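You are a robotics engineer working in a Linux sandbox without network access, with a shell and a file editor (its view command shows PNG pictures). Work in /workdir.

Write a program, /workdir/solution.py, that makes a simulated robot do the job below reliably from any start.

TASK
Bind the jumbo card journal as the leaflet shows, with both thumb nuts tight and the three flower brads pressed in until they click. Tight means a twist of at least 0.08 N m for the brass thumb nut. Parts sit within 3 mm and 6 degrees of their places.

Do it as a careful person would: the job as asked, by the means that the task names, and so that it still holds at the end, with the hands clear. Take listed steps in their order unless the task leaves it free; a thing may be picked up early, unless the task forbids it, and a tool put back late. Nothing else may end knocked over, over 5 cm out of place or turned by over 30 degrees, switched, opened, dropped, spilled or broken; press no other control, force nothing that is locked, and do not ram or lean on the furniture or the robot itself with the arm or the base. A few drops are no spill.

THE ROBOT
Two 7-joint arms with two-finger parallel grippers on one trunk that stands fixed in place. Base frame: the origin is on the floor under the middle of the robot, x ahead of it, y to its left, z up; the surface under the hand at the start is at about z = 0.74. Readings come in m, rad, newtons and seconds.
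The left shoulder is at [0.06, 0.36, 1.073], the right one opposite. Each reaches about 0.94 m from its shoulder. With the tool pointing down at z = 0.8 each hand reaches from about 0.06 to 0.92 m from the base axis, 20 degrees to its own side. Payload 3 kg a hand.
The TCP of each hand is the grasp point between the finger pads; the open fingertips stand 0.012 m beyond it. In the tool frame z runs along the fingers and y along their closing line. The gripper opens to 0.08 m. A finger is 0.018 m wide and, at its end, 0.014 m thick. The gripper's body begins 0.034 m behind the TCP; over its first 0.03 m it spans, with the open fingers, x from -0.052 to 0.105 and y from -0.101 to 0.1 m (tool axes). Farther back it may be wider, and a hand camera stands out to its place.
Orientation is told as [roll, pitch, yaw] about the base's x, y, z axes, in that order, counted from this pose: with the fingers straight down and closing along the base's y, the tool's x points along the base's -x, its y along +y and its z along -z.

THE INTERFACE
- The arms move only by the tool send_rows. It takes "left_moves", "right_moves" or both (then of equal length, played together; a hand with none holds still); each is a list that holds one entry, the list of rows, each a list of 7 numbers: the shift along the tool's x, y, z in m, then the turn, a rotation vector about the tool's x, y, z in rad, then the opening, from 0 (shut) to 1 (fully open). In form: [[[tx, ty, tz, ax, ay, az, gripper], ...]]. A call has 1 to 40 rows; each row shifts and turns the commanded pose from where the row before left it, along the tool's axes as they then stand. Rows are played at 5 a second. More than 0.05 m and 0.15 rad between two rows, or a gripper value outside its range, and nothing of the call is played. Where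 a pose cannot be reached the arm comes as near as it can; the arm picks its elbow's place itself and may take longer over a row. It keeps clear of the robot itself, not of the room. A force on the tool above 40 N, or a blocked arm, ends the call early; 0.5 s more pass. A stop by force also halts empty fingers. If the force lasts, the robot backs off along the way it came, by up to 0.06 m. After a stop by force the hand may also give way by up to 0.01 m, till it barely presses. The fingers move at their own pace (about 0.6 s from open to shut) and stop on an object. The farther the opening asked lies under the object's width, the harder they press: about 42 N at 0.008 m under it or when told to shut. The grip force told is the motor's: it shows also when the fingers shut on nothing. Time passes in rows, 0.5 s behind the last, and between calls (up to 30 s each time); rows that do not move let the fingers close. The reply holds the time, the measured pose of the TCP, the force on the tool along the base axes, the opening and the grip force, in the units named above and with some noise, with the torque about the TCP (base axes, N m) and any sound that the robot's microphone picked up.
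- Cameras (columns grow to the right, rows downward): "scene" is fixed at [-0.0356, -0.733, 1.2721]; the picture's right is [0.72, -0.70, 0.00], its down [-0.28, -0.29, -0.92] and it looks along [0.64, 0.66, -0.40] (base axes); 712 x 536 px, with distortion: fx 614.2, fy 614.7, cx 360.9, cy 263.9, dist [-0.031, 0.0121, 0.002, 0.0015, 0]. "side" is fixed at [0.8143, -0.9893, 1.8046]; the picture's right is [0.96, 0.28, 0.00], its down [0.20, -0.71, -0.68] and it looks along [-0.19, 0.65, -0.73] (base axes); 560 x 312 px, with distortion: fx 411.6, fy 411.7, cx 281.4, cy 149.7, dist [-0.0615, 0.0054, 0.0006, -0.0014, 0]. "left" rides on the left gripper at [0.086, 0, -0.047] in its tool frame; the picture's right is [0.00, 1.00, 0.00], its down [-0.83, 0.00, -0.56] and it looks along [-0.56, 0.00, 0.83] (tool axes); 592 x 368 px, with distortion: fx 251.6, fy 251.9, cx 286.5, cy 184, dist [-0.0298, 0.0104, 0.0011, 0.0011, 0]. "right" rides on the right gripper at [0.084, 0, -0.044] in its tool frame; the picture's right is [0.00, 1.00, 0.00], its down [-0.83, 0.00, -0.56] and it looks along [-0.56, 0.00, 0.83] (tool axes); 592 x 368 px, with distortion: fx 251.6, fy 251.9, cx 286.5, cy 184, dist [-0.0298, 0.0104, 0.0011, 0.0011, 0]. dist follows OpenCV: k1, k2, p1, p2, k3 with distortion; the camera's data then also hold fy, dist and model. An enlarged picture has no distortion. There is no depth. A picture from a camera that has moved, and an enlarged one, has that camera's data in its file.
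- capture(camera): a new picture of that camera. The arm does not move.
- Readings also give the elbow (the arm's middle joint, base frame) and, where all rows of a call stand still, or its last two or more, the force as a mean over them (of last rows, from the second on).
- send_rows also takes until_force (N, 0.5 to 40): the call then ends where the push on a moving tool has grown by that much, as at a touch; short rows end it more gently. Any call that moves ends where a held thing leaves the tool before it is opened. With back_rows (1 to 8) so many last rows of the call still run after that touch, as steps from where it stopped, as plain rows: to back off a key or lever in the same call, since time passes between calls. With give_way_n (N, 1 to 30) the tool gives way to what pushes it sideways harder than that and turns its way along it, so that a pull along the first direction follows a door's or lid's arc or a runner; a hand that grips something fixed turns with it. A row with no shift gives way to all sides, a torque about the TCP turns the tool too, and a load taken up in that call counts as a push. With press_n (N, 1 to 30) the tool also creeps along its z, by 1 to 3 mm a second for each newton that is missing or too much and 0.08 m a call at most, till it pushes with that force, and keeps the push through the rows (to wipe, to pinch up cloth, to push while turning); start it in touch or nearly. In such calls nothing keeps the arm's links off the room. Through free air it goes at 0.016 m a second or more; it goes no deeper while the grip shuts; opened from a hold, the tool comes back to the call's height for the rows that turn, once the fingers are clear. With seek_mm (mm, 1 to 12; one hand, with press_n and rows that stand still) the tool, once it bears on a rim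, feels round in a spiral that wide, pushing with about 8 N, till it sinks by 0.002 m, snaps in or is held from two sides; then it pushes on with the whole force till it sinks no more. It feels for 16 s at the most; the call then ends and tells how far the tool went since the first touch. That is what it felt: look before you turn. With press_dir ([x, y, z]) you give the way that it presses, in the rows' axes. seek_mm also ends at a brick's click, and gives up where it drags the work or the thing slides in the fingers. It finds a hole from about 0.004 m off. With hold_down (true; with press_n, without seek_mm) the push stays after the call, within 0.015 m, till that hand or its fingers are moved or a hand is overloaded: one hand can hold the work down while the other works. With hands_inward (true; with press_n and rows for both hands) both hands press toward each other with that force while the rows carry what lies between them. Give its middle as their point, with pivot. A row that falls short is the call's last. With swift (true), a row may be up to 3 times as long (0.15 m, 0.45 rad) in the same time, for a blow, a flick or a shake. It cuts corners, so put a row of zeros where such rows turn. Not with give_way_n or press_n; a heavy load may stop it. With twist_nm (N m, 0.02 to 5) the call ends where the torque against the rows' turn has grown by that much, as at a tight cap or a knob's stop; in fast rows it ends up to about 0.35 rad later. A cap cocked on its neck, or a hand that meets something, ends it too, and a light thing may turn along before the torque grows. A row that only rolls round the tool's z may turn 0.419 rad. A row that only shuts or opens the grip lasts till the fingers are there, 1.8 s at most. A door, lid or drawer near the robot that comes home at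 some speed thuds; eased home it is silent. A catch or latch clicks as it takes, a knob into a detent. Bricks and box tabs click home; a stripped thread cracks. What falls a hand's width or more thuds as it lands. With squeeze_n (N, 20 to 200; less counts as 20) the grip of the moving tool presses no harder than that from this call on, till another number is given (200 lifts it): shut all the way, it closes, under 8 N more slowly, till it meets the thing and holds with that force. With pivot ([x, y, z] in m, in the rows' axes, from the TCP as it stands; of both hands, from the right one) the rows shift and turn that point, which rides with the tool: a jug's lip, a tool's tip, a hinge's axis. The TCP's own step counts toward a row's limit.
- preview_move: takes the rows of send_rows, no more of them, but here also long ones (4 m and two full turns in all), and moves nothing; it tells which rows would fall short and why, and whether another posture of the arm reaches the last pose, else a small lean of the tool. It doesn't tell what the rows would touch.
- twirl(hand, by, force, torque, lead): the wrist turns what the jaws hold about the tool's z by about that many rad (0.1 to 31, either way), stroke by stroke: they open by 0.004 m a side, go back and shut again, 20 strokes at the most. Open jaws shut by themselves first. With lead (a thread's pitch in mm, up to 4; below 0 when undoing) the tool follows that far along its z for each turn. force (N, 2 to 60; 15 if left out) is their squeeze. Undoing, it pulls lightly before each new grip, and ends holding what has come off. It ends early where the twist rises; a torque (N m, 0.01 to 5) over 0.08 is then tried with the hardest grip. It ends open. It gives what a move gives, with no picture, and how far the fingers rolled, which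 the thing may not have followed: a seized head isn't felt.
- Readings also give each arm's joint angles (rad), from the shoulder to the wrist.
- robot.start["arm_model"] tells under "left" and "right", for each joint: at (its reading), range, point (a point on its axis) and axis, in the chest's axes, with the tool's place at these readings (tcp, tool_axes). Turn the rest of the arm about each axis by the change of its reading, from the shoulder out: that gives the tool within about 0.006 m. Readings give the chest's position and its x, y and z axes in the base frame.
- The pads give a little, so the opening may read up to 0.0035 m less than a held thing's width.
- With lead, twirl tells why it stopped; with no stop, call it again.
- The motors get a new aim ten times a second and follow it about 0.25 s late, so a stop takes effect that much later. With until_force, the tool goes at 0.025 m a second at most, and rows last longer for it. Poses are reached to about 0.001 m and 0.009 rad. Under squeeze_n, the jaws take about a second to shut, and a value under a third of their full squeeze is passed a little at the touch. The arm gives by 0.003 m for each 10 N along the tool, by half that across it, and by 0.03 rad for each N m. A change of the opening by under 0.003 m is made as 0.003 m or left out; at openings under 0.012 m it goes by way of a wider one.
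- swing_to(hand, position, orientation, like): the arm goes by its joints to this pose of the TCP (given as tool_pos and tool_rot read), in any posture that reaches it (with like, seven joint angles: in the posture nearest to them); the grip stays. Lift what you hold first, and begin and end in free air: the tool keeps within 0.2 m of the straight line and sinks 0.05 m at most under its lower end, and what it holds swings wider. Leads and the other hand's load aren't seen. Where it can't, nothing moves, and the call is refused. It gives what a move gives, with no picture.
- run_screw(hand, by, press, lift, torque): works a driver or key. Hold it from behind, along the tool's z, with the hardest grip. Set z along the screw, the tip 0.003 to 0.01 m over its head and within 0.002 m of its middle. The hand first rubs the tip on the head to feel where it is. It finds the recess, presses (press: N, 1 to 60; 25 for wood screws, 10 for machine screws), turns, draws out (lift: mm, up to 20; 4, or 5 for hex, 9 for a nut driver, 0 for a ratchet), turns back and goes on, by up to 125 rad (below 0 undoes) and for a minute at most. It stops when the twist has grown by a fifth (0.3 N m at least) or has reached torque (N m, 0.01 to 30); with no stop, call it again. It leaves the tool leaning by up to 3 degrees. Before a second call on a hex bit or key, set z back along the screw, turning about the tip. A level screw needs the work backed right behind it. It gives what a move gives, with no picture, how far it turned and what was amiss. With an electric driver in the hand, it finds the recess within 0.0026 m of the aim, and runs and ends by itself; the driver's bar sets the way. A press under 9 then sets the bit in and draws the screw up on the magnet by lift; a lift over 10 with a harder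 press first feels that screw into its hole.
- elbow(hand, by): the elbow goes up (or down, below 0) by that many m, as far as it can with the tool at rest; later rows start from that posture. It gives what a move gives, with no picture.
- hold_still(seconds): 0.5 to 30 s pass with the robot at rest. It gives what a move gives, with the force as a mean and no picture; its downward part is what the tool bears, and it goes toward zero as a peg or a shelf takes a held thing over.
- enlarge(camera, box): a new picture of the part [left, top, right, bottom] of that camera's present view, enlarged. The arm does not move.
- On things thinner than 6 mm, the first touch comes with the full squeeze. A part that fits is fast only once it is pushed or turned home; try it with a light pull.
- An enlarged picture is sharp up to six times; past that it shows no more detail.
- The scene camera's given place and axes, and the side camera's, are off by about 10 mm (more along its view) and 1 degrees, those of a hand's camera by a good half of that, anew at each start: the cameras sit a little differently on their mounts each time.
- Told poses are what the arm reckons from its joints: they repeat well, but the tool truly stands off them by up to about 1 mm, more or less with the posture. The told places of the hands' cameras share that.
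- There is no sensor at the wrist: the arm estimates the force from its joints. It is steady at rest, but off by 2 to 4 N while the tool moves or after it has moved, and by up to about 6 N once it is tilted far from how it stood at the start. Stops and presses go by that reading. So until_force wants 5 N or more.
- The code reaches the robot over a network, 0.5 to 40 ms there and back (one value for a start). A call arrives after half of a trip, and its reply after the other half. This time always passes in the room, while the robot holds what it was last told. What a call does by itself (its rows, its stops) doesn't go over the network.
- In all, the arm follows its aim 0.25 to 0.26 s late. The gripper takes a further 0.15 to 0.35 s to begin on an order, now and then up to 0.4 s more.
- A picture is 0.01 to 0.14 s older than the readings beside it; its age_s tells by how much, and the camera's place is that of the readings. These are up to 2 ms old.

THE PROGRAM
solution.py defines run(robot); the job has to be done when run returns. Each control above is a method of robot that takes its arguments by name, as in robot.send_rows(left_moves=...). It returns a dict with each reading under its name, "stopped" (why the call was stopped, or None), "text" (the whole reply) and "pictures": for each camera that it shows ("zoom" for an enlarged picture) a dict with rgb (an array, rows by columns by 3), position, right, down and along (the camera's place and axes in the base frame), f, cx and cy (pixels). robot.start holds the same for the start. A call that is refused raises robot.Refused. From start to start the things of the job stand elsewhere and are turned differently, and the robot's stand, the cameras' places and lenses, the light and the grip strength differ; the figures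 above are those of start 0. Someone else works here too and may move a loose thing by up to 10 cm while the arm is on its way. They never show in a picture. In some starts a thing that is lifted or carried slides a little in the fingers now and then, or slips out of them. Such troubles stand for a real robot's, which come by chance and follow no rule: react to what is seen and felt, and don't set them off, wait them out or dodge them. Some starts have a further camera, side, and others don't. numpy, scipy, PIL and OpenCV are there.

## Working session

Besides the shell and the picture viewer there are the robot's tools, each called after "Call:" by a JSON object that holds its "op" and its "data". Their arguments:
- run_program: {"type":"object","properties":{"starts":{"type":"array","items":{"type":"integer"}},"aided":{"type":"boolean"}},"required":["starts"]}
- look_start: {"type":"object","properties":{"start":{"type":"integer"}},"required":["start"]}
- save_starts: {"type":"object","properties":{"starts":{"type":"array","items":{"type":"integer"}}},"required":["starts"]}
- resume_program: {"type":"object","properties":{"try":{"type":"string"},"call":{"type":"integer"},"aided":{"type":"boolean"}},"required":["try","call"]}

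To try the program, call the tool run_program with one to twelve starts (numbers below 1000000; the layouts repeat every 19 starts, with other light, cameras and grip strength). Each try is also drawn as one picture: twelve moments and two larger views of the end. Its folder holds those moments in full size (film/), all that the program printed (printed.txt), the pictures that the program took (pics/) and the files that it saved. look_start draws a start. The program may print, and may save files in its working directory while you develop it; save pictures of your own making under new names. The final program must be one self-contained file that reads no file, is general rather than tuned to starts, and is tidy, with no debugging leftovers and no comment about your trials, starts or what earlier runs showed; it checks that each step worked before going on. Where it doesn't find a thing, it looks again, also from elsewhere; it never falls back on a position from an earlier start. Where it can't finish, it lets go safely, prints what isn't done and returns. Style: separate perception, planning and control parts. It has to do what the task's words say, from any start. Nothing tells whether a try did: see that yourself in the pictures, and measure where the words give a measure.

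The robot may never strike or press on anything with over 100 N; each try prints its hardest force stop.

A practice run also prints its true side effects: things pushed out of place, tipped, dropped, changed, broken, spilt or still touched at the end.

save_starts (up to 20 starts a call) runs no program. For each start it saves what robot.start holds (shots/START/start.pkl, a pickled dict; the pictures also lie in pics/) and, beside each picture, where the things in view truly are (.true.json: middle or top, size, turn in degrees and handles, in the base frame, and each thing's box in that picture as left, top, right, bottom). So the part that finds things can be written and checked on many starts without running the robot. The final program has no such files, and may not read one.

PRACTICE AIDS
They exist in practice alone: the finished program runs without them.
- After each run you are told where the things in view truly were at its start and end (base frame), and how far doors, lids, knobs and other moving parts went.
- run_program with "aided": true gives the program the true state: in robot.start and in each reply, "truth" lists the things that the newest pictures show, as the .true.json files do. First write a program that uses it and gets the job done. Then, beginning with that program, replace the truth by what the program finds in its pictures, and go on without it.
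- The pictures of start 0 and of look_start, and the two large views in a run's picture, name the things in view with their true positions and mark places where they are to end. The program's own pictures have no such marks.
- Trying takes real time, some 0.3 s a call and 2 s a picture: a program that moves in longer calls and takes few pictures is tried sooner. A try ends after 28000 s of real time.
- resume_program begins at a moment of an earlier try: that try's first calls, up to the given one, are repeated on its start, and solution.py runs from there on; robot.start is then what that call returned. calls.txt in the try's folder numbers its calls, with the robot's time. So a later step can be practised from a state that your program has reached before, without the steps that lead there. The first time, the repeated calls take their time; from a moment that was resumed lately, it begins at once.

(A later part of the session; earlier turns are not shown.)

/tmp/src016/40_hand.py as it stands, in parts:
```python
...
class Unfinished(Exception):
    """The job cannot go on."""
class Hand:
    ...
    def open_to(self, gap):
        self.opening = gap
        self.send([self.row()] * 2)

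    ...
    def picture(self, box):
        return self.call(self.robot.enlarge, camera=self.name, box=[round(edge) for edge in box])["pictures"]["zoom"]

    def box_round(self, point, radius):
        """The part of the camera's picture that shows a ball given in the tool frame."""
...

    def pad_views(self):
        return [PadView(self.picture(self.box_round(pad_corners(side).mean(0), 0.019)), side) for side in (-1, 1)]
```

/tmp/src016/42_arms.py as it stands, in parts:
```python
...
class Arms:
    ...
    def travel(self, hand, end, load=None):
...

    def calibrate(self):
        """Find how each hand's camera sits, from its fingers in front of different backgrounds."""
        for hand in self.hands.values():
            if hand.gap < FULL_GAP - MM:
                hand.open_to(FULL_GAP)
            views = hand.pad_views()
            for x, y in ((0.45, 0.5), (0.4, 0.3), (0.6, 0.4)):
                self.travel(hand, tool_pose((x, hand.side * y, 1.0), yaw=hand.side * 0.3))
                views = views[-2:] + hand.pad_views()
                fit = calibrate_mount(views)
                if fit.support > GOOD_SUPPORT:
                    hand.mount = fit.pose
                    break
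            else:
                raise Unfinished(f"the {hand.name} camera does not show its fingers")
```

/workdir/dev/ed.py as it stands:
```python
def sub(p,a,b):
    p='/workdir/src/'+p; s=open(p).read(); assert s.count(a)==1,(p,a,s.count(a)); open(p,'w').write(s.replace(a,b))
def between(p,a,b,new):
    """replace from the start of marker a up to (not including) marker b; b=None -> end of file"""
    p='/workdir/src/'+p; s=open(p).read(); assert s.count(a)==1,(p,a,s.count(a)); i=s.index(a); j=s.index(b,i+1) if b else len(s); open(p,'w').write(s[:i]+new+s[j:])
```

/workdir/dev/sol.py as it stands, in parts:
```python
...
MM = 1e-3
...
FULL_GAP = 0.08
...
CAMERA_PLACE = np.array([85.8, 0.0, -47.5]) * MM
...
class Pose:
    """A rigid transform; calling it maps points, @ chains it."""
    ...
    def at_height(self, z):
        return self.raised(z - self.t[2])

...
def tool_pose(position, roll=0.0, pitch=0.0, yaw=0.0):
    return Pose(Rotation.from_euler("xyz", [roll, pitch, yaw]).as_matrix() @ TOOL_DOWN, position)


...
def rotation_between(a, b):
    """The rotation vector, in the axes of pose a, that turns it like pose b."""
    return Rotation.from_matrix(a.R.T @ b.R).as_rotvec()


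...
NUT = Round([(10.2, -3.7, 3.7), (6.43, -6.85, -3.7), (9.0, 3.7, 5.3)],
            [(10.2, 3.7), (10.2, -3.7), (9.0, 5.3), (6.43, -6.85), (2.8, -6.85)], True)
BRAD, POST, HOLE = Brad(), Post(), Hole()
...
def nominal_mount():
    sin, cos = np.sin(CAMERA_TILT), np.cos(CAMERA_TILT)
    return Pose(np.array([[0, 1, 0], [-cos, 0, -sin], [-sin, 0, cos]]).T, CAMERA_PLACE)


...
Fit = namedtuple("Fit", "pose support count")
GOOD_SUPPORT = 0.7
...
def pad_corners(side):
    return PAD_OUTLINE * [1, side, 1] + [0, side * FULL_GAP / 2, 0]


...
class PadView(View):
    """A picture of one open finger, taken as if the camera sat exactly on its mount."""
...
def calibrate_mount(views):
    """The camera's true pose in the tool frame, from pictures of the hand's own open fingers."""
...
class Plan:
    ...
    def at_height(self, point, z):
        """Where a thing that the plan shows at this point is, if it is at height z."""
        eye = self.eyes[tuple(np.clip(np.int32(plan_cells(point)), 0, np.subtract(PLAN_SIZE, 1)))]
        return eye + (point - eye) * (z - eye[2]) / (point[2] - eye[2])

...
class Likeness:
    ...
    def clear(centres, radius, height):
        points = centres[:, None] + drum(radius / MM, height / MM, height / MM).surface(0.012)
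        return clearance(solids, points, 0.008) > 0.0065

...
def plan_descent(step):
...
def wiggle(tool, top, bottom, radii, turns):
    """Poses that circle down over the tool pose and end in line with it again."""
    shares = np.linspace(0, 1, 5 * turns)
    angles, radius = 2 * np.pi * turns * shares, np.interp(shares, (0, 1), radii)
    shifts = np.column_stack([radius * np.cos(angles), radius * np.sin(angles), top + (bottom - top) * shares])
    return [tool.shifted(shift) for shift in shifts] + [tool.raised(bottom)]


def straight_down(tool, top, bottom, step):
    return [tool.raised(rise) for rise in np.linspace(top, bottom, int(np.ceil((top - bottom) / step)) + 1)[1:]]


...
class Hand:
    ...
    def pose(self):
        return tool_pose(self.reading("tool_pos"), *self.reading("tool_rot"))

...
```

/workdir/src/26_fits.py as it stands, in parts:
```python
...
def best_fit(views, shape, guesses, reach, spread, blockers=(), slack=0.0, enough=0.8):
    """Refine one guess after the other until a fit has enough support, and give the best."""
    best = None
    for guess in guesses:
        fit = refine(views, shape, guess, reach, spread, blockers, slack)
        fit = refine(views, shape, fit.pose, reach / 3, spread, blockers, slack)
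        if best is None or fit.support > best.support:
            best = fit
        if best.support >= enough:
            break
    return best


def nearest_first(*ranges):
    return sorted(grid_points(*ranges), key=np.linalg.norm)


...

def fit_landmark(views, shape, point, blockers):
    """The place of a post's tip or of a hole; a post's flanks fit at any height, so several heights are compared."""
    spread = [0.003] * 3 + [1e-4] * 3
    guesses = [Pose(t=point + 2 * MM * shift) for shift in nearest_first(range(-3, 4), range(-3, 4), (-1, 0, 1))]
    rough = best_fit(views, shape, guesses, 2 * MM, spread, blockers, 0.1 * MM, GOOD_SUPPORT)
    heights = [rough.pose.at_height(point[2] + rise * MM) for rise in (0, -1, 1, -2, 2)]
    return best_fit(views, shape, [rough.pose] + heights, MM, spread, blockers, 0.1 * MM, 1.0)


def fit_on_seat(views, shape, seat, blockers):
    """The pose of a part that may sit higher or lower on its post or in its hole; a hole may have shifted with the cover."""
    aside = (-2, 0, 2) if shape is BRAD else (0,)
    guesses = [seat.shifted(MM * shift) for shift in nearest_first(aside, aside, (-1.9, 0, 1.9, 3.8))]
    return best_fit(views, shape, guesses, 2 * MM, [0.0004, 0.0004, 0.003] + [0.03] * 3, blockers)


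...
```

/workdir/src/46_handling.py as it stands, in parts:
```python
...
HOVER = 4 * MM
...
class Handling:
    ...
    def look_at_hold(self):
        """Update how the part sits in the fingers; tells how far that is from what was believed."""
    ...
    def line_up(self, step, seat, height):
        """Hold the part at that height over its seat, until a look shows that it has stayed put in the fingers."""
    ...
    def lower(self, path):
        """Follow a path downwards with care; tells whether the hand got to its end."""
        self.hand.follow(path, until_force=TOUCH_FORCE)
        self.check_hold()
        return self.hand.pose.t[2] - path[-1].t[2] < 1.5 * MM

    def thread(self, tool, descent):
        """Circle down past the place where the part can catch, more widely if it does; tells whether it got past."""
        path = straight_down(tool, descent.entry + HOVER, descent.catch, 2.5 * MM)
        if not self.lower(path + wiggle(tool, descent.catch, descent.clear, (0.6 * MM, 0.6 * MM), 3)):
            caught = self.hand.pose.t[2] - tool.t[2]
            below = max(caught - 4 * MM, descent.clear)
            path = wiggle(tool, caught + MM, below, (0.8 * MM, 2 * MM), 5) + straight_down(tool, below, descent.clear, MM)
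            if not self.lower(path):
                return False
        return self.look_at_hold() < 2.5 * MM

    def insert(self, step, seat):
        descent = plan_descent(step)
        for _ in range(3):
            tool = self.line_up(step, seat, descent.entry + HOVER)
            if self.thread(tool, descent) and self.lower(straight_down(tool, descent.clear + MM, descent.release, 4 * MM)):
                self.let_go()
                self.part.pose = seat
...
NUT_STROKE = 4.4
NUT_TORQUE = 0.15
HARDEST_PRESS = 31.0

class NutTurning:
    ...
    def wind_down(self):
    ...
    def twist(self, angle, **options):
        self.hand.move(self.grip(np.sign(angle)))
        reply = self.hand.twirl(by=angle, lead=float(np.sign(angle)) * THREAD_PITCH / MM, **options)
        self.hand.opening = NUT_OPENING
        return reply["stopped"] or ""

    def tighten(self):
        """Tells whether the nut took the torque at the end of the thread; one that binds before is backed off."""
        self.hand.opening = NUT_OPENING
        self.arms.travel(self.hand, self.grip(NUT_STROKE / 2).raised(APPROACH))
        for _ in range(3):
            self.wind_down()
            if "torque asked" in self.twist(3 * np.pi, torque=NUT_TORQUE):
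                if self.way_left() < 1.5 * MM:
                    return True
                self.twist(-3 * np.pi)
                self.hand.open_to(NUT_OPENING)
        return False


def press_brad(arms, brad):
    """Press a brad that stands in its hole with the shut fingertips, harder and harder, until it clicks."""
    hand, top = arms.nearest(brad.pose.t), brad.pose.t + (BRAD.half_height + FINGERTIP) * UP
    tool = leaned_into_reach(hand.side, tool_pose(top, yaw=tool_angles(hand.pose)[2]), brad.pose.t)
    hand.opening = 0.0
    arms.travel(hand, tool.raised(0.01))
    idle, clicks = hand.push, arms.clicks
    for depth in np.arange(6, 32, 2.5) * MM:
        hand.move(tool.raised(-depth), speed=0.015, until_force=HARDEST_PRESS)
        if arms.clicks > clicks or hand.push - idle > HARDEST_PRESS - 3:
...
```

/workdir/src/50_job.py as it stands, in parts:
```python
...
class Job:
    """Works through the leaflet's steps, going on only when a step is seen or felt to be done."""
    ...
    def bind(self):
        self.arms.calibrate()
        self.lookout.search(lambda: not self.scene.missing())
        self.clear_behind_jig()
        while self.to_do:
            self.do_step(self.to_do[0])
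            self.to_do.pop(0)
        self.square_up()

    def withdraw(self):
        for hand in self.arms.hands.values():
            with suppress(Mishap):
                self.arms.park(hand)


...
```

View /workdir/pics/m.png

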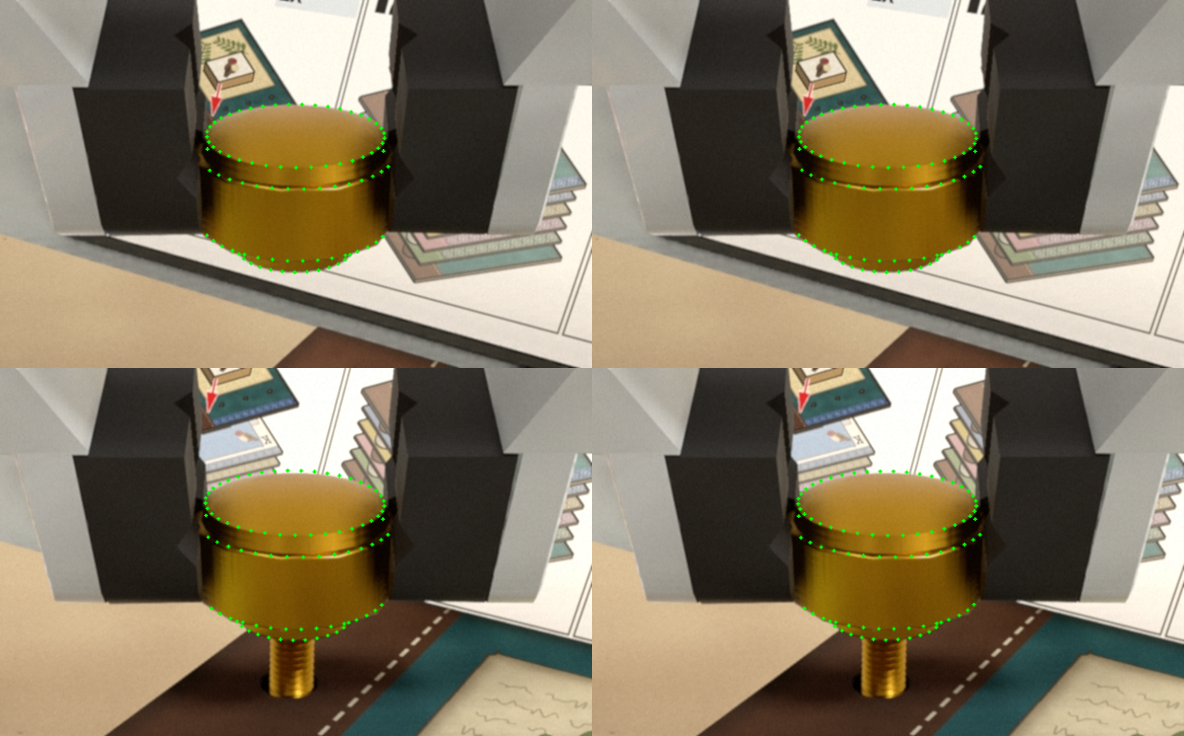

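```bash
cd /workdir; cat > /tmp/p.py <<'EOF'
from ed import *
sub('26_fits.py','''    """Refine one guess after the other until a fit has enough support, and give the best."""''','''    """Refine one guess after the other until a fit has enough support; a later fit has to be clearly better to count."""''')
sub('26_fits.py','''        if best is None or fit.support > best.support:
            best = fit
        if best.support >= enough:''','''        if best is None or fit.support > best.support + 0.04:
            best = fit
        if fit.support >= enough:''')
between('26_fits.py','def fit_landmark','def fit_on_seat','''def fit_landmark(views, shape, point, blockers):
    """The place of a post's tip or of a hole. The thread blurs a post's height, which is known well enough."""
    guesses = [Pose(t=point + 2 * MM * shift) for shift in nearest_first(range(-3, 4), range(-3, 4), (-0.6, 0, 0.6))]
    fit = best_fit(views, shape, guesses, 2 * MM, [0.003] * 3 + [1e-4] * 3, blockers, 0.1 * MM, 0.84)
    if shape is POST:
        return fit._replace(pose=fit.pose.at_height(np.clip(fit.pose.t[2], point[2] - 0.6 * MM, point[2] + MM)))
    return fit


''')
sub('46_handling.py','''        return self.look_at_hold() < 2.5 * MM

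    def insert(self, step, seat):
        descent = plan_descent(step)
        for _ in range(3):
            tool = self.line_up(step, seat, descent.entry + HOVER)
            if self.thread(tool, descent) and self.lower(straight_down(tool, descent.clear + MM, descent.release, 4 * MM)):
''','''        return True

    def descend(self, tool, descent):
        """Lower the part; tells whether to let it go. A nut that may have bitten would take the journal along if lifted."""
        rest = straight_down(tool, descent.clear + MM, descent.release, 4 * MM)
        if self.thread(tool, descent) and (self.shape is NUT or self.look_at_hold() < 2.5 * MM) and self.lower(rest):
            return True
        return self.shape is NUT and self.hand.pose.t[2] - tool.t[2] < descent.entry - MM

    def insert(self, step, seat):
        descent = plan_descent(step)
        for _ in range(3):
            tool = self.line_up(step, seat, descent.entry + HOVER)
            if self.descend(tool, descent):
''')
between('46_handling.py','''        if not self.lower(path + wiggle(''','    def descend','''        if self.lower(path + wiggle(tool, descent.catch, descent.clear, (0.6 * MM, 0.6 * MM), 3)):
            return True
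        caught = self.hand.pose.t[2] - tool.t[2]
        below = max(caught - 4 * MM, descent.clear)
        return self.lower(wiggle(tool, caught + MM, below, (0.8 * MM, 2 * MM), 5) + straight_down(tool, below, descent.clear, MM))

''')
EOF
dev/py /tmp/p.py; cat dev/mock.py; grep -h "twirl" runs/01[4567]*/log.txt runs/014*/printed.txt 2>/dev/null | grep -v "'torque': 0.15} {'stopped': 'the twist at the wrist rose" | cut -c1-260 | head -30
```

```text
"""logic-only mock: python3 dev/mock.py LAYOUT SEED P_TROUBLE ; perception is replaced by truth"""
import sys,os,time; sys.path[:0]=['/workdir/dev','/workdir']
import numpy as np, solution as S
from solution import *
import e_plan
lay,seed,ptr=int(sys.argv[1]),int(sys.argv[2]),float(sys.argv[3]); rng=np.random.default_rng(seed)
B,P=e_plan.scene(lay); B=Pose(B.R,B.t); W=[Part(p.kind,Pose(p.pose.R,p.pose.t)) for p in P]
for k,n in (KIT-Counter(p.kind for p in W)).items():
    for i in range(n): W.append(Part(k,Pose(t=(0.4,rng.uniform(-.4,.4),0.74+SHAPES[k].foot))))
for k,n in (Counter(p.kind for p in W)-KIT).items():
    for i in range(n): W.remove([p for p in W if p.kind==k][-1])
FIX=[x.moved(B) for x in FIXTURES]; os.makedirs(f'/tmp/mock/{lay}',exist_ok=True); os.chdir(f'/tmp/mock/{lay}')
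def rest(p):
    a=p.pose.axis; t=angle_between(a,UP)/DEG
    n=UP if t<45 else -UP if t>135 else unit(a*(1,1,0)); v=np.cross(a,n); q=p.pose.turned(unit(v)*angle_between(a,n),p.pose.t)
    O=FIX+[x.moved(B.raised(.0024)) for x in BACK_COVER.solids[:2]]+[x for o in W if o is not p for x in o.solids]; q=q.at_height(.84); d=np.arange(0,.11,.0003)
    p.pose=q.raised(-d[np.argmax(clearance(O,q(p.shape.points)-d[:,None,None]*UP,.002)<.0002)]); L('  rest',p.kind,(p.pose.t-B.t).round(3))
class R:
    class Refused(Exception): pass
    def __init__(s): s.T={'left':tool_pose((.664,.13,1.05)),'right':tool_pose((.52,-.36,1.07))}; s.g={'left':.08,'right':.08}; s.held={}; s.t=0; s.clicked=set(); s.start=s.rd()
    def rd(s,**k):
        d=dict(time_s=s.t,stopped=None,text='')
        for h,T in s.T.items(): d.update({h+'_tool_pos':T.t,h+'_tool_rot':tool_angles(T),h+'_finger_gap':s.g[h],h+'_contact_force':[0,0,0],h+'_joint angles':[0]*7})
        return {**d,**k}
    def capture(s,camera): return {'pictures':{camera:dict(rgb=np.zeros((368,592,3),np.uint8),f=251,cx=290,cy=184)}}
    def enlarge(s,camera,box): assert all(type(b) is int for b in box) and box[2]<=592 and box[3]<=368 and min(box)>=0,box; s.cam=camera; return {'pictures':{'zoom':dict(rgb=np.zeros((8,8,3),np.uint8),f=251,cx=4,cy=4)}}
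    def twirl(s,hand,by,**k): s.t+=14; return s.rd(stopped='the twist at the wrist rose to the torque asked for')
    def send_rows(s,left_moves=None,right_moves=None,**k):
        h='left' if left_moves else 'right'; rows=(left_moves or right_moves)[0]; assert 0<len(rows)<=40; s.t+=.5; ex={}; side=1 if h=='left' else -1
        for r in rows:
            r=np.array(r); assert np.linalg.norm(r[:3])<=.05 and np.linalg.norm(r[3:6])<=(.419 if not r[:5].any() else .15),r
            T=s.T[h]=s.T[h]@Pose(turn(r[3:6]),r[:3]); s.t+=.2; g=r[6]*.08
            if stretch(side,T)>.719 or abs(wrist_turn(side,T))>2.85: L('!! out of reach',stretch(side,T),wrist_turn(side,T))
            if hand_clearance(FIX,T,round(s.g[h],3),.001)[0]<-.003: L('!! collision',T.t)
            if h in s.held:
                p,H=s.held[h]; p.pose=T@H
                if p.shape is NUT and r[5]>.3: p.pose=p.pose.at_height(max(p.pose.t[2]-r[5]*.000127,.8147)); s.held[h]=p,T.inv()@p.pose
                if g>s.g[h]+.001:
                    del s.held[h]; s.g[h]=g
                    if np.linalg.norm((p.pose.t-B.t)[:2])>.065: rest(p)
                    elif p.shape is BEAD: p.pose=p.pose.at_height(max([.7524]+[q.pose.t[2] for q in W if isinstance(q.shape,Card) and np.linalg.norm((q.pose.t-B.t)[:2])<.01])+BEAD.foot)
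                elif np.linalg.norm(r[:3])>.01 and rng.random()<ptr/10:
                    del s.held[h]; s.g[h]=g; p.pose=p.pose.shifted(rng.normal(size=3)*.015); rest(p); return s.rd(stopped='left the tool')
                elif np.linalg.norm(r[:3])>.01 and rng.random()<ptr/10: s.held[h]=p,H.turned((0,rng.normal()*.1,0),H.t).shifted(rng.normal(size=3)*(.002,0,.001))
            else:
                for p in W:
                    q=T.inv()(p.pose(p.shape.handle.pose.t)); w=2*np.abs((T.inv()@p.pose).R[1])@(p.shape.handle.half*(1,1,0)) if isinstance(p.shape,Card) else 2*p.shape.radius
                    if abs(q[0])<.018 and abs(q[1])<s.g[h]/2-w/2 and -.002<q[2]<.017 and g<w<s.g[h]: s.held[h]=p,(T.inv()@p.pose).shifted((0,-q[1],0)); g=w-.001
                    elif p.shape is BRAD and s.g[h]==0 and np.linalg.norm(q)<.008 and p not in s.clicked: s.clicked.add(p); ex['heard']='snap'
                    elif .06<np.linalg.norm(q)<.1 and np.linalg.norm((p.pose.t-B.t)[:2])>.07 and rng.random()<ptr/300: p.pose=p.pose.shifted(np.r_[-.05,rng.normal()*.03,0]); rest(p); L('!! moved',p.kind)
                s.g[h]=g
        return s.rd(**ex)
robot=R()
def truth_fit(shape,pose,tol):
    c=[p for p in W if p.shape is shape and np.linalg.norm(p.pose.t-pose.t)<tol]
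    return Fit(right_way_up(c[0]),.9,99) if c else Fit(pose,.2,99)
class FP:
    def __init__(s,g): pass
    def find_board(s): return B
    def find_card(s,k,*a): return Fit([p for p in W if p.kind==k][0].pose,.9,99)
    def find_spots(s,sol): return [(p.pose.t+.002,.9) for p in W if isinstance(p.shape,Round)]
def rec(v,c,b):
    q=[p for p in W if isinstance(p.shape,Round) and np.abs(p.pose.t-c).max()<.011]; return Part(q[0].kind,q[0].pose) if q else None
def inh(v,sh,held):
    p,H=s=robot.held[robot.cam]; return Fit(Pose(frame_about(-H.axis),H.t) if sh.reversible and H.axis@held.axis<0 else H,.9,99)
S.Plan=FP; S.recognise=rec; S.calibrate_mount=lambda v:Fit(nominal_mount(),1,99); S.fit_lying_card=lambda v,p,b,*a:truth_fit(p.shape,p.pose,.008); S.fit_below=lambda v,p,b:truth_fit(p.shape,p.pose,.003)
S.fit_in_hand=inh; S.fit_landmark=lambda v,s,p,b:Fit(Pose(t=p),.9,99); S.fit_on_seat=lambda v,s,p,b:truth_fit(s,p,.005)
t0=time.time(); S.run(robot); print(lay,'robot s',round(robot.t),'cpu',round(time.time()-t0)); os.system("grep -E -A14 'CRASH' log.txt; grep -E '!!|MISHAP' log.txt | cut -c1-38 | sort | uniq -c | sort -rn | head -8")
   # 31 twirl {'hand': 'right', 'by': 12.56, 'force': 15, 'lead': 0.8, 'torque': 0.15} t 773.9 {'fingers rolled': 12.566, 'strokes': 6}
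   # 34 twirl {'hand': 'right', 'by': 12.56, 'force': 15, 'lead': 0.8, 'torque': 0.15} t 826.0 {'fingers rolled': 12.566, 'strokes': 6}
   # 37 twirl {'hand': 'right', 'by': 12.56, 'force': 15, 'lead': 0.8, 'torque': 0.15} t 879.0 {'fingers rolled': 12.566, 'strokes': 6}
   # 40 twirl {'hand': 'right', 'by': 12.56, 'force': 15, 'lead': 0.8, 'torque': 0.15} t 893.2 {'stopped': 'the twist at the wrist rose to the torque asked for', 'fingers rolled': 0.035, 'strokes': 2}
   # 320 twirl {'hand': 'right', 'by': 1.5, 'force': 15, 'lead': 0.8, 'torque': 0.15} t 1265.5 {'stopped': 'the twist at the wrist rose to the torque asked for', 'fingers rolled': 0.035, 'strokes': 2}
   # 322 twirl {'hand': 'right', 'by': 1.5, 'force': 15, 'lead': 0.8, 'torque': 0.25} t 1295.8 {'stopped': 'the twist at the wrist rose to the torque asked for', 'fingers rolled': 1.03, 'strokes': 4}
   # 324 twirl {'hand': 'right', 'by': 1.5, 'force': 15, 'lead': 0.8, 'torque': 0.4} t 1311.6 {'fingers rolled': 1.501, 'strokes': 2}
   # 326 twirl {'hand': 'right', 'by': 1.5, 'force': 15, 'lead': 0.8, 'torque': 0.6} t 1328.2 {'fingers rolled': 1.501, 'strokes': 2}
   # 841 twirl {'hand': 'right', 'by': 9.42477796076938, 'lead': 0.8, 'torque': 0.15} t 949.5 {'stopped': 'the twist at the wrist rose to the torque asked for', 'fingers rolled': 0.209, 'strokes': 2}
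   # 913 twirl {'hand': 'right', 'by': 9.42477796076938, 'lead': 0.8, 'torque': 0.15} t 1092.7 {'stopped': 'the twist at the wrist rose to the torque asked for', 'fingers rolled': 2.705, 'strokes': 3}
   # 884 twirl {'hand': 'right', 'by': 9.42477796076938, 'lead': 0.8, 'torque': 0.15} t 1084.6 {'stopped': 'the twist at the wrist rose to the torque asked for', 'fingers rolled': 2.705, 'strokes': 3}
   # 930 twirl {'hand': 'right', 'by': 9.42477796076938, 'lead': 0.8, 'torque': 0.15} t 1196.1 {'stopped': 'the twist at the wrist rose to the torque asked for', 'fingers rolled': 3.054, 'strokes': 3}
   # 790 twirl {'hand': 'right', 'by': 9.42477796076938, 'lead': 0.8, 'torque': 0.15} t 907.7 {'stopped': 'the twist at the wrist rose to the torque asked for', 'fingers rolled': 0.524, 'strokes': 2}
   # 836 twirl {'hand': 'right', 'by': 9.42477796076938, 'lead': 0.8, 'torque': 0.15} t 1031.8 {'stopped': 'the twist at the wrist rose to the torque asked for', 'fingers rolled': 0.209, 'strokes': 2}
   # 844 twirl {'hand': 'left', 'by': 9.42477796076938, 'lead': 0.8, 'torque': 0.15} t 948.5 {'stopped': 'the twist at the wrist rose to the torque asked for', 'fingers rolled': 3.054, 'strokes': 3}
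   # 895 twirl {'hand': 'right', 'by': 9.42477796076938, 'lead': 0.8, 'torque': 0.15} t 1074.9 {'stopped': 'the twist at the wrist rose to the torque asked for', 'fingers rolled': 0.192, 'strokes': 2}
   # 957 twirl {'hand': 'right', 'by': 9.42477796076938, 'lead': 0.8, 'torque': 0.15} t 1056.7 {'stopped': 'the twist at the wrist rose to the torque asked for', 'fingers rolled': 7.051, 'strokes': 5}
   # 1055 twirl {'hand': 'right', 'by': 9.42477796076938, 'lead': 0.8, 'torque': 0.15} t 1240.5 {'stopped': 'the twist at the wrist rose to the torque asked for', 'fingers rolled': 2.391, 'strokes': 3}
   # 824 twirl {'hand': 'right', 'by': 9.42477796076938, 'lead': 0.8, 'torque': 0.15} t 974.3 {'stopped': 'the twist at the wrist rose to the torque asked for', 'fingers rolled': 2.705, 'strokes': 3}
   # 917 twirl {'hand': 'left', 'by': 9.42477796076938, 'lead': 0.8, 'torque': 0.15} t 1148.5 {'stopped': 'the twist at the wrist rose to the torque asked for', 'fingers rolled': 0.035, 'strokes': 2}
   # 804 twirl {'hand': 'left', 'by': 9.42477796076938, 'lead': 0.8, 'torque': 0.15} t 922.4 {'stopped': 'the twist at the wrist rose to the torque asked for', 'fingers rolled': 0.035, 'strokes': 2}
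   # 853 twirl {'hand': 'right', 'by': 9.42477796076938, 'lead': 0.8, 'torque': 0.15} t 1042.9 {'stopped': 'the twist at the wrist rose to the torque asked for', 'fingers rolled': 2.409, 'strokes': 3}
   # 904 twirl {'hand': 'right', 'by': 9.42477796076938, 'lead': 0.8, 'torque': 0.15} t 998.5 {'stopped': 'the twist at the wrist rose to the torque asked for', 'fingers rolled': 2.426, 'strokes': 3}
   # 948 twirl {'hand': 'right', 'by': 9.42477796076938, 'lead': 0.8, 'torque': 0.15} t 1140.8 {'stopped': 'the twist at the wrist rose to the torque asked for', 'fingers rolled': 7.697, 'strokes': 5}
   # 893 twirl {'hand': 'right', 'by': 9.42477796076938, 'lead': 0.8, 'torque': 0.15} t 1022.2 {'stopped': 'the twist at the wrist rose to the torque asked for', 'fingers rolled': 2.95, 'strokes': 3}
   # 990 twirl {'hand': 'right', 'by': 9.42477796076938, 'lead': 0.8, 'torque': 0.15} t 1209.5 {'stopped': 'the twist at the wrist rose to the torque asked for', 'fingers rolled': 0.035, 'strokes': 2}
   # 873 twirl {'hand': 'right', 'by': 9.42477796076938, 'lead': 0.8, 'torque': 0.15} t 1034.8 {'stopped': 'the twist at the wrist rose to the torque asked for', 'fingers rolled': 6.144, 'strokes': 4}
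   # 920 twirl {'hand': 'right', 'by': 9.42477796076938, 'lead': 0.8, 'torque': 0.15} t 1151.7 {'stopped': 'the twist at the wrist rose to the torque asked for', 'fingers rolled': 0.017, 'strokes': 2}
   # 873 twirl {'hand': 'left', 'by': 9.42477796076938, 'lead': 0.8, 'torque': 0.15} t 994.7 {'stopped': 'the twist at the wrist rose to the torque asked for', 'fingers rolled': 0.681, 'strokes': 2}
   # 930 twirl {'hand': 'left', 'by': 9.42477796076938, 'lead': 0.8, 'torque': 0.15} t 1135.6 {'stopped': 'the twist at the wrist rose to the torque asked for', 'fingers rolled': 0.035, 'strokes': 2}
```

```bash
cd /workdir; cat > /tmp/p.py <<'EOF'
from ed import *
between('42_arms.py','    def calibrate(self):',None,'''    def calibrate(self, hand):
        """Find how a hand's camera sits, from its fingers in front of different backgrounds."""
        if hand.gap < FULL_GAP - MM:
            hand.open_to(FULL_GAP)
        best, views = Fit(hand.mount, 0.0, 0), hand.centred_pad_views()
        for x, y in ((0.45, 0.5), (0.4, 0.3), (0.6, 0.4)):
            if best.support < 0.94:
                self.travel(hand, tool_pose((x, hand.side * y, 1.0), yaw=hand.side * 0.3))
                views = views[-2:] + hand.centred_pad_views()
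                best = max(best, calibrate_mount(views), key=lambda fit: fit.support)
        if best.support < GOOD_SUPPORT:
            raise Unfinished(f"the {hand.name} camera does not show its fingers")
        hand.mount = best.pose


''')
between('40_hand.py','    def pad_views(self):',None,'''    def pad_views(self, radius):
        return [PadView(self.picture(self.box_round(pad_corners(side).mean(0), radius)), side) for side in (-1, 1)]

    def centred_pad_views(self):
        """Close views of the open pads, aimed by means of wider ones."""
        rough = calibrate_mount(self.pad_views(0.032))
        if rough.support > GOOD_SUPPORT:
            self.mount = rough.pose
        return self.pad_views(0.019)


''')
sub('50_job.py','''        self.arms.calibrate()
''','''        for hand in self.arms.hands.values():
            self.arms.calibrate(hand)
''')
sub('46_handling.py','NUT_TORQUE = 0.15\n','''# A weak grip slips before the first of these torques; all of them are well over what counts as tight.
NUT_TORQUES = (0.2, 0.16, 0.13)
''')
sub('46_handling.py','''        for _ in range(3):
            self.wind_down()
            if "torque asked" in self.twist(3 * np.pi, torque=NUT_TORQUE):''','''        for torque in NUT_TORQUES:
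            self.wind_down()
            if "torque asked" in self.twist(3 * np.pi, torque=torque):''')
EOF
dev/py /tmp/p.py
cat > dev/t_cal.py <<'EOF'


def run(robot):
    job=Job(robot); f=calibrate_mount; out=[]
    def g(v):
        r=f(v); out.append(r); return r
    globals()['calibrate_mount']=g
    for h in job.arms.hands.values():
        out.clear(); job.arms.calibrate(h)
        print(((h.mount.t-CAMERA_PLACE)*1e3).round(1),(rotation_between(nominal_mount(),h.mount)*1e3).round(),' '.join(f'{r.support:.2f}/{r.count}/{np.linalg.norm(rotation_between(r.pose,h.mount))*1e3:.0f}' for r in out))
EOF
dev/build.sh dev/t_cal.py
(dev/py dev/e_marks.py '01[567]*' 0 0 > /tmp/a0 2>&1 & dev/py dev/e_marks.py '01[567]*' 1 0 > /tmp/a1 2>&1; wait); cat /tmp/a0 /tmp/a1 | sed 's/old z.*new z//'
```

```text
015_start20  -0.1 0.7 s [0.85 0.88 0.9 ] dxy 0.15 t 0.3 0.4
015_start23  -0.4 0.8 s [0.83 0.87 0.91] dxy 0.13 t 0.3 1.4
015_start25  -0.5 0.7 s [0.76 0.84 0.9 ] dxy 0.01 t 0.7 6.5
015_start27  0.1 1.0 s [0.87 0.89 0.91] dxy 1.22 t 0.3 0.4
015_start29  -0.6 1.0 s [0.78 0.83 0.91] dxy 0.96 t 0.9 8.2
015_start34  -0.6 1.0 s [0.82 0.87 0.92] dxy 1.92 t 0.7 9.0
016_start21  -0.1 1.0 s [0.86 0.86 0.9 ] dxy 0.01 t 0.1 0.1
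016_start31  -0.2 0.7 s [0.89 0.89 0.9 ] dxy 0.0 t 0.1 0.1
016_start36  -0.6 0.8 s [0.87 0.88 0.91] dxy 0.05 t 0.1 0.1
016_start38  -0.6 1.0 s [0.84 0.87 0.9 ] dxy 0.02 t 0.1 0.9
016_start45  -0.6 0.5 s [0.82 0.85 0.91] dxy 0.01 t 1.0 9.7
016_start53  -0.6 1.0 s [0.8  0.81 0.87] dxy 0.52 t 0.8 8.5
017_start39  -0.6 0.3 s [0.72 0.84 0.88] dxy 0.18 t 0.4 8.4
017_start42  -0.6 1.0 s [0.68 0.72 0.81] dxy 0.84 t 3.8 7.9
017_start46  -0.6 0.2 s [0.83 0.84 0.89] dxy 0.04 t 0.1 0.1
017_start50  -0.6 0.5 s [0.83 0.86 0.91] dxy 0.08 t 0.1 0.2
017_start56  -0.6 0.4 s [0.85 0.86 0.9 ] dxy 0.03 t 0.1 0.1
017_start64  -0.3 1.0 s [0.87 0.88 0.91] dxy 0.09 t 0.1 0.1
015_start22  -0.6 0.5 s [0.8  0.85 0.91] dxy 0.12 t 0.6 9.0
015_start24  -0.5 0.4 s [0.86 0.88 0.91] dxy 0.11 t 0.4 0.6
015_start26  0.3 1.0 s [0.78 0.86 0.91] dxy 0.6 t 0.5 8.3
015_start28  -0.4 0.9 s [0.84 0.88 0.91] dxy 0.16 t 0.2 0.9
015_start32  -0.4 0.7 s [0.85 0.88 0.91] dxy 1.05 t 0.2 0.4
015_start35  0.0 0.6 s [0.87 0.89 0.92] dxy 0.52 t 1.9 2.0
016_start30  -0.3 0.5 s [0.82 0.89 0.9 ] dxy 0.06 t 0.5 9.9
016_start33  0.1 0.9 s [0.88 0.89 0.92] dxy 0.03 t 0.1 0.1
016_start37  -0.2 1.0 s [0.87 0.87 0.89] dxy 0.03 t 0.1 0.1
016_start44  -0.3 1.0 s [0.75 0.84 0.91] dxy 0.02 t 0.6 9.8
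016_start48  -0.3 1.0 s [0.64 0.83 0.9 ] dxy 0.03 t 1.1 9.4
016_start54  -0.3 0.6 s [0.87 0.9  0.91] dxy 0.02 t 0.1 0.1
017_start41  -0.1 1.0 s [0.86 0.87 0.9 ] dxy 0.02 t 0.1 0.1
017_start43  -0.6 0.5 s [0.85 0.86 0.9 ] dxy 0.05 t 0.1 0.1
017_start47  0.1 1.0 s [0.74 0.83 0.91] dxy 0.07 t 0.8 9.0
017_start51  -0.4 1.0 s [0.83 0.88 0.91] dxy 0.19 t 0.1 0.1
017_start57  -0.6 1.0 s [0.84 0.88 0.9 ] dxy 0.32 t 0.2 0.6
017_start73  -0.5 1.0 s [0.78 0.88 0.91] dxy 0.02 t 0.4 7.2
```

Call:
{"op": "run_program", "data": {"starts": [42,57,50,43,29,48], "aided": true}}

```text
start 42: the program ran to its end; ended at 8 s after 24 calls; force stops 0; side effects: none; picture: runs/018_start42/film.png
truly, at the start (base frame, m): brown spacer bead middle [0.625, -0.087, 0.754], turned 163.0 degrees; brown spacer bead middle [0.458, -0.025, 0.744], turned 156.0 degrees; green fern page middle [0.538, 0.163, 0.755], turned -88.0 degrees; white spacer bead middle [0.779, 0.002, 0.754], turned 61.0 degrees; white spacer bead middle [0.547, 0.014, 0.754], turned 99.0 degrees; pink aster page middle [0.783, 0.358, 0.755], turned 130.0 degrees; brown spacer bead middle [0.707, -0.346, 0.754], turned 179.0 degrees; brown spacer bead middle [0.504, -0.068, 0.744], turned -57.0 degrees; yellow daisy page middle [0.524, 0.359, 0.755], turned 93.0 degrees; white spacer bead middle [0.63, -0.157, 0.754], turned -166.0 degrees; white spacer bead middle [0.499, -0.183, 0.744], turned -156.0 degrees; blue finch page middle [0.737, 0.165, 0.755], turned -90.0 degrees; brown spacer bead middle [0.531, -0.336, 0.754], turned 155.0 degrees; brown spacer bead middle [0.481, -0.273, 0.744], turned 143.0 degrees; front cover middle [0.737, -0.13, 0.764], turned -90.0 degrees; brass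 thumb nut middle [0.653, -0.247, 0.757], turned 89.0 degrees
truly, at the end (base frame, m): brown spacer bead middle [0.625, -0.087, 0.754], turned 163.0 degrees; brown spacer bead middle [0.458, -0.025, 0.744], turned 156.0 degrees; green fern page middle [0.538, 0.163, 0.755], turned -88.0 degrees; white spacer bead middle [0.779, 0.002, 0.754], turned 61.0 degrees; white spacer bead middle [0.547, 0.014, 0.754], turned 99.0 degrees; pink aster page middle [0.783, 0.358, 0.755], turned 130.0 degrees; brown spacer bead middle [0.707, -0.346, 0.754], turned 179.0 degrees; brown spacer bead middle [0.504, -0.068, 0.744], turned -57.0 degrees; yellow daisy page middle [0.524, 0.359, 0.755], turned 93.0 degrees; white spacer bead middle [0.63, -0.157, 0.754], turned -166.0 degrees; white spacer bead middle [0.499, -0.183, 0.744], turned -156.0 degrees; blue finch page middle [0.737, 0.165, 0.755], turned -90.0 degrees; brown spacer bead middle [0.531, -0.336, 0.754], turned 155.0 degrees; brown spacer bead middle [0.481, -0.273, 0.744], turned 143.0 degrees; front cover middle [0.737, -0.13, 0.764], turned -90.0 degrees; brass thumb nut middle [0.653, -0.247, 0.757], turned 89.0 degrees
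[8.7 4.8 7.8] [ 1. -6. -4.] 1.00/111/2 1.00/111/2 1.00/222/0
[-2.6  1.6  1.1] [ 0. -3. 13.] 1.00/144/4 1.00/144/5 1.00/288/0

start 57: the program ran to its end; ended at 7 s after 23 calls; force stops 0; side effects: none; picture: runs/018_start57/film.png
truly, at the start (base frame, m): brown spacer bead middle [0.685, -0.13, 0.754], turned -90.0 degrees; brown spacer bead middle [0.57, -0.091, 0.754], turned -130.0 degrees; green fern page middle [0.549, 0.11, 0.753], turned -78.0 degrees; white spacer bead middle [0.685, -0.214, 0.754], turned -90.0 degrees; white spacer bead middle [0.605, -0.029, 0.754], turned -178.0 degrees; pink aster page middle [0.787, 0.25, 0.755], turned -90.0 degrees; brown spacer bead middle [0.871, -0.413, 0.744], turned 63.0 degrees; brown spacer bead middle [0.523, -0.102, 0.744], turned 71.0 degrees; yellow daisy page middle [0.572, 0.282, 0.755], turned 83.0 degrees; white spacer bead middle [0.685, -0.172, 0.754], turned -90.0 degrees; white spacer bead middle [0.467, -0.058, 0.744], turned -45.0 degrees; blue finch page middle [0.787, 0.115, 0.755], turned -90.0 degrees; brown spacer bead middle [0.464, -0.167, 0.744], turned 93.0 degrees; brown spacer bead middle [0.487, -0.24, 0.744], turned 51.0 degrees; front cover middle [0.787, -0.18, 0.764], turned -90.0 degrees; brass thumb nut middle [0.813, -0.364, 0.757], turned 95.0 degrees
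truly, at the end (base frame, m): brown spacer bead middle [0.685, -0.13, 0.754], turned -90.0 degrees; brown spacer bead middle [0.57, -0.091, 0.754], turned -130.0 degrees; green fern page middle [0.549, 0.11, 0.753], turned -78.0 degrees; white spacer bead middle [0.685, -0.214, 0.754], turned -90.0 degrees; white spacer bead middle [0.605, -0.029, 0.754], turned -178.0 degrees; pink aster page middle [0.787, 0.25, 0.755], turned -90.0 degrees; brown spacer bead middle [0.871, -0.413, 0.744], turned 63.0 degrees; brown spacer bead middle [0.523, -0.102, 0.744], turned 71.0 degrees; yellow daisy page middle [0.572, 0.282, 0.755], turned 83.0 degrees; white spacer bead middle [0.685, -0.172, 0.754], turned -90.0 degrees; white spacer bead middle [0.467, -0.058, 0.744], turned -45.0 degrees; blue finch page middle [0.787, 0.115, 0.755], turned -90.0 degrees; brown spacer bead middle [0.464, -0.167, 0.744], turned 93.0 degrees; brown spacer bead middle [0.487, -0.24, 0.744], turned 51.0 degrees; front cover middle [0.787, -0.18, 0.764], turned -90.0 degrees; brass thumb nut middle [0.813, -0.364, 0.757], turned 95.0 degrees
[-0.6 -4.5  3. ] [ 1.  1. -0.] 0.99/144/2 1.00/144/2 1.00/288/0
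[ 4.4 -3.4 -4.6] [ 0. -1.  1.] 1.00/144/2 0.99/144/2 1.00/288/0

start 50: the program ran to its end; ended at 7 s after 23 calls; force stops 0; side effects: none; picture: runs/018_start50/film.png
truly, at the start (base frame, m): brown spacer bead middle [0.685, -0.03, 0.754], turned -90.0 degrees; brown spacer bead middle [0.469, -0.058, 0.744], turned 161.0 degrees; green fern page middle [0.566, 0.17, 0.755], turned 85.0 degrees; white spacer bead middle [0.67, -0.069, 0.754], turned 85.0 degrees; white spacer bead middle [0.592, 0.089, 0.754], turned 79.0 degrees; pink aster page middle [0.842, 0.385, 0.755], turned -72.0 degrees; brown spacer bead middle [0.805, -0.165, 0.754], turned -100.0 degrees; brown spacer bead middle [0.572, -0.09, 0.754], turned -180.0 degrees; yellow daisy page middle [0.597, 0.358, 0.755], turned 110.0 degrees; white spacer bead middle [0.806, 0.066, 0.754], turned 65.0 degrees; white spacer bead middle [0.646, 0.262, 0.754], turned -96.0 degrees; blue finch page middle [0.787, 0.215, 0.755], turned -90.0 degrees; brown spacer bead middle [0.652, -0.32, 0.744], turned 21.0 degrees; brown spacer bead middle [0.465, 0.042, 0.744], turned 151.0 degrees; front cover middle [0.787, -0.08, 0.764], turned -90.0 degrees; brass thumb nut middle [0.863, -0.264, 0.757], turned -57.0 degrees
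truly, at the end (base frame, m): brown spacer bead middle [0.685, -0.03, 0.754], turned -90.0 degrees; brown spacer bead middle [0.469, -0.058, 0.744], turned 161.0 degrees; green fern page middle [0.566, 0.17, 0.755], turned 85.0 degrees; white spacer bead middle [0.67, -0.069, 0.754], turned 85.0 degrees; white spacer bead middle [0.592, 0.089, 0.754], turned 79.0 degrees; pink aster page middle [0.842, 0.385, 0.755], turned -72.0 degrees; brown spacer bead middle [0.805, -0.165, 0.754], turned -100.0 degrees; brown spacer bead middle [0.572, -0.09, 0.754], turned -180.0 degrees; yellow daisy page middle [0.597, 0.358, 0.755], turned 110.0 degrees; white spacer bead middle [0.806, 0.066, 0.754], turned 65.0 degrees; white spacer bead middle [0.646, 0.262, 0.754], turned -96.0 degrees; blue finch page middle [0.787, 0.215, 0.755], turned -90.0 degrees; brown spacer bead middle [0.652, -0.32, 0.744], turned 21.0 degrees; brown spacer bead middle [0.465, 0.042, 0.744], turned 151.0 degrees; front cover middle [0.787, -0.08, 0.764], turned -90.0 degrees; brass thumb nut middle [0.863, -0.264, 0.757], turned -57.0 degrees
[-0.5 -0.7  3.8] [-3. -6. -9.] 0.99/144/1 1.00/144/3 0.98/288/0
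[-3.  -0.1  2.3] [0. 3. 3.] 1.00/144/1 1.00/144/1 1.00/288/0

start 43: the program ran to its end; ended at 7 s after 23 calls; force stops 0; side effects: none; picture: runs/018_start43/film.png
truly, at the start (base frame, m): brown spacer bead middle [0.666, -0.033, 0.754], turned -76.0 degrees; brown spacer bead middle [0.658, -0.248, 0.754], turned -148.0 degrees; green fern page middle [0.643, 0.215, 0.755], turned -90.0 degrees; white spacer bead middle [0.817, 0.016, 0.754], turned -121.0 degrees; white spacer bead middle [0.585, -0.028, 0.754], turned -103.0 degrees; pink aster page middle [0.798, 0.383, 0.755], turned -131.0 degrees; brown spacer bead middle [0.693, -0.237, 0.754], turned -17.0 degrees; brown spacer bead middle [0.441, -0.064, 0.744], turned 122.0 degrees; yellow daisy page middle [0.612, 0.432, 0.755], turned -33.0 degrees; white spacer bead middle [0.853, 0.057, 0.754], turned 101.0 degrees; white spacer bead middle [0.585, -0.13, 0.754], turned -23.0 degrees; blue finch page middle [0.787, 0.215, 0.755], turned -90.0 degrees; brown spacer bead middle [0.503, -0.06, 0.744], turned -114.0 degrees; brown spacer bead middle [0.533, 0.015, 0.744], turned 126.0 degrees; front cover middle [0.787, -0.08, 0.764], turned -90.0 degrees; brass thumb nut middle [0.752, -0.264, 0.757], turned -112.0 degrees
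truly, at the end (base frame, m): brown spacer bead middle [0.666, -0.033, 0.754], turned -76.0 degrees; brown spacer bead middle [0.658, -0.248, 0.754], turned -148.0 degrees; green fern page middle [0.643, 0.215, 0.755], turned -90.0 degrees; white spacer bead middle [0.817, 0.016, 0.754], turned -121.0 degrees; white spacer bead middle [0.585, -0.028, 0.754], turned -103.0 degrees; pink aster page middle [0.798, 0.383, 0.755], turned -131.0 degrees; brown spacer bead middle [0.693, -0.237, 0.754], turned -17.0 degrees; brown spacer bead middle [0.441, -0.064, 0.744], turned 122.0 degrees; yellow daisy page middle [0.612, 0.432, 0.755], turned -33.0 degrees; white spacer bead middle [0.853, 0.057, 0.754], turned 101.0 degrees; white spacer bead middle [0.585, -0.13, 0.754], turned -23.0 degrees; blue finch page middle [0.787, 0.215, 0.755], turned -90.0 degrees; brown spacer bead middle [0.503, -0.06, 0.744], turned -114.0 degrees; brown spacer bead middle [0.533, 0.015, 0.744], turned 126.0 degrees; front cover middle [0.787, -0.08, 0.764], turned -90.0 degrees; brass thumb nut middle [0.752, -0.264, 0.757], turned -112.0 degrees
[ 4.1  2.6 -4. ] [ 4. -8. -0.] 0.99/144/5 1.00/144/4 1.00/288/0
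[-1.4  0.3 -2. ] [-1.  2.  1.] 0.98/144/1 1.00/144/1 0.99/288/0

start 29: the program ran to its end; ended at 7 s after 22 calls; force stops 0; side effects: none; picture: runs/018_start29/film.png
truly, at the start (base frame, m): brown spacer bead middle [0.796, 0.082, 0.754], turned 112.0 degrees; brown spacer bead middle [0.501, 0.01, 0.744], turned -53.0 degrees; green fern page middle [0.593, 0.165, 0.755], turned -90.0 degrees; white spacer bead middle [0.635, -0.164, 0.754], turned -90.0 degrees; white spacer bead middle [0.366, -0.224, 0.744], turned -77.0 degrees; pink aster page middle [0.741, 0.328, 0.755], turned 91.0 degrees; brown spacer bead middle [0.673, -0.305, 0.754], turned 36.0 degrees; brown spacer bead middle [0.594, -0.14, 0.754], turned 2.0 degrees; yellow daisy page middle [0.566, 0.317, 0.755], turned 102.0 degrees; white spacer bead middle [0.766, 0.026, 0.754], turned 96.0 degrees; white spacer bead middle [0.408, 0.032, 0.744], turned -113.0 degrees; blue finch page middle [0.737, 0.165, 0.755], turned -90.0 degrees; brown spacer bead middle [0.548, -0.177, 0.754], turned 107.0 degrees; brown spacer bead middle [0.553, 0.008, 0.754], turned 169.0 degrees; front cover middle [0.737, -0.13, 0.764], turned -90.0 degrees; brass thumb nut middle [0.84, -0.243, 0.747], turned 70.0 degrees
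truly, at the end (base frame, m): brown spacer bead middle [0.796, 0.082, 0.754], turned 112.0 degrees; brown spacer bead middle [0.501, 0.01, 0.744], turned -53.0 degrees; green fern page middle [0.593, 0.165, 0.755], turned -90.0 degrees; white spacer bead middle [0.635, -0.164, 0.754], turned -90.0 degrees; white spacer bead middle [0.366, -0.224, 0.744], turned -77.0 degrees; pink aster page middle [0.741, 0.328, 0.755], turned 91.0 degrees; brown spacer bead middle [0.673, -0.305, 0.754], turned 36.0 degrees; brown spacer bead middle [0.594, -0.14, 0.754], turned 2.0 degrees; yellow daisy page middle [0.566, 0.317, 0.755], turned 102.0 degrees; white spacer bead middle [0.766, 0.026, 0.754], turned 96.0 degrees; white spacer bead middle [0.408, 0.032, 0.744], turned -113.0 degrees; blue finch page middle [0.737, 0.165, 0.755], turned -90.0 degrees; brown spacer bead middle [0.548, -0.177, 0.754], turned 107.0 degrees; brown spacer bead middle [0.553, 0.008, 0.754], turned 169.0 degrees; front cover middle [0.737, -0.13, 0.764], turned -90.0 degrees; brass thumb nut middle [0.84, -0.243, 0.747], turned 70.0 degrees
[-9.3  4.1  1.9] [-7. -4. -8.] 0.99/144/3 1.00/144/3 1.00/288/0
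[-4.6 -0.3 -4.7] [ 5. -4.  6.] 0.99/144/5 1.00/144/5 1.00/288/0

start 48: the program ran to its end; ended at 8 s after 23 calls; force stops 0; side effects: none; picture: runs/018_start48/film.png
truly, at the start (base frame, m): brown spacer bead middle [0.796, 0.082, 0.754], turned 112.0 degrees; brown spacer bead middle [0.501, 0.01, 0.744], turned -53.0 degrees; green fern page middle [0.593, 0.165, 0.755], turned -90.0 degrees; white spacer bead middle [0.635, -0.164, 0.754], turned -90.0 degrees; white spacer bead middle [0.366, -0.224, 0.744], turned -77.0 degrees; pink aster page middle [0.741, 0.328, 0.755], turned 91.0 degrees; brown spacer bead middle [0.673, -0.305, 0.754], turned 36.0 degrees; brown spacer bead middle [0.594, -0.14, 0.754], turned 2.0 degrees; yellow daisy page middle [0.566, 0.317, 0.755], turned 102.0 degrees; white spacer bead middle [0.766, 0.026, 0.754], turned 96.0 degrees; white spacer bead middle [0.408, 0.032, 0.744], turned -113.0 degrees; blue finch page middle [0.737, 0.165, 0.755], turned -90.0 degrees; brown spacer bead middle [0.548, -0.177, 0.754], turned 107.0 degrees; brown spacer bead middle [0.553, 0.008, 0.754], turned 169.0 degrees; front cover middle [0.737, -0.13, 0.764], turned -90.0 degrees; brass thumb nut middle [0.84, -0.243, 0.747], turned 70.0 degrees
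truly, at the end (base frame, m): brown spacer bead middle [0.796, 0.082, 0.754], turned 112.0 degrees; brown spacer bead middle [0.501, 0.01, 0.744], turned -53.0 degrees; green fern page middle [0.593, 0.165, 0.755], turned -90.0 degrees; white spacer bead middle [0.635, -0.164, 0.754], turned -90.0 degrees; white spacer bead middle [0.366, -0.224, 0.744], turned -77.0 degrees; pink aster page middle [0.741, 0.328, 0.755], turned 91.0 degrees; brown spacer bead middle [0.673, -0.305, 0.754], turned 36.0 degrees; brown spacer bead middle [0.594, -0.14, 0.754], turned 2.0 degrees; yellow daisy page middle [0.566, 0.317, 0.755], turned 102.0 degrees; white spacer bead middle [0.766, 0.026, 0.754], turned 96.0 degrees; white spacer bead middle [0.408, 0.032, 0.744], turned -113.0 degrees; blue finch page middle [0.737, 0.165, 0.755], turned -90.0 degrees; brown spacer bead middle [0.548, -0.177, 0.754], turned 107.0 degrees; brown spacer bead middle [0.553, 0.008, 0.754], turned 169.0 degrees; front cover middle [0.737, -0.13, 0.764], turned -90.0 degrees; brass thumb nut middle [0.84, -0.243, 0.747], turned 70.0 degrees
[-6.1 -9.3 14.7] [ 3. -1. -0.] 1.00/96/2 1.00/95/3 1.00/192/0
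[ 0.1 -1.5  0.8] [-5. -0.  1.] 1.00/144/2 1.00/144/2 1.00/288/0
```

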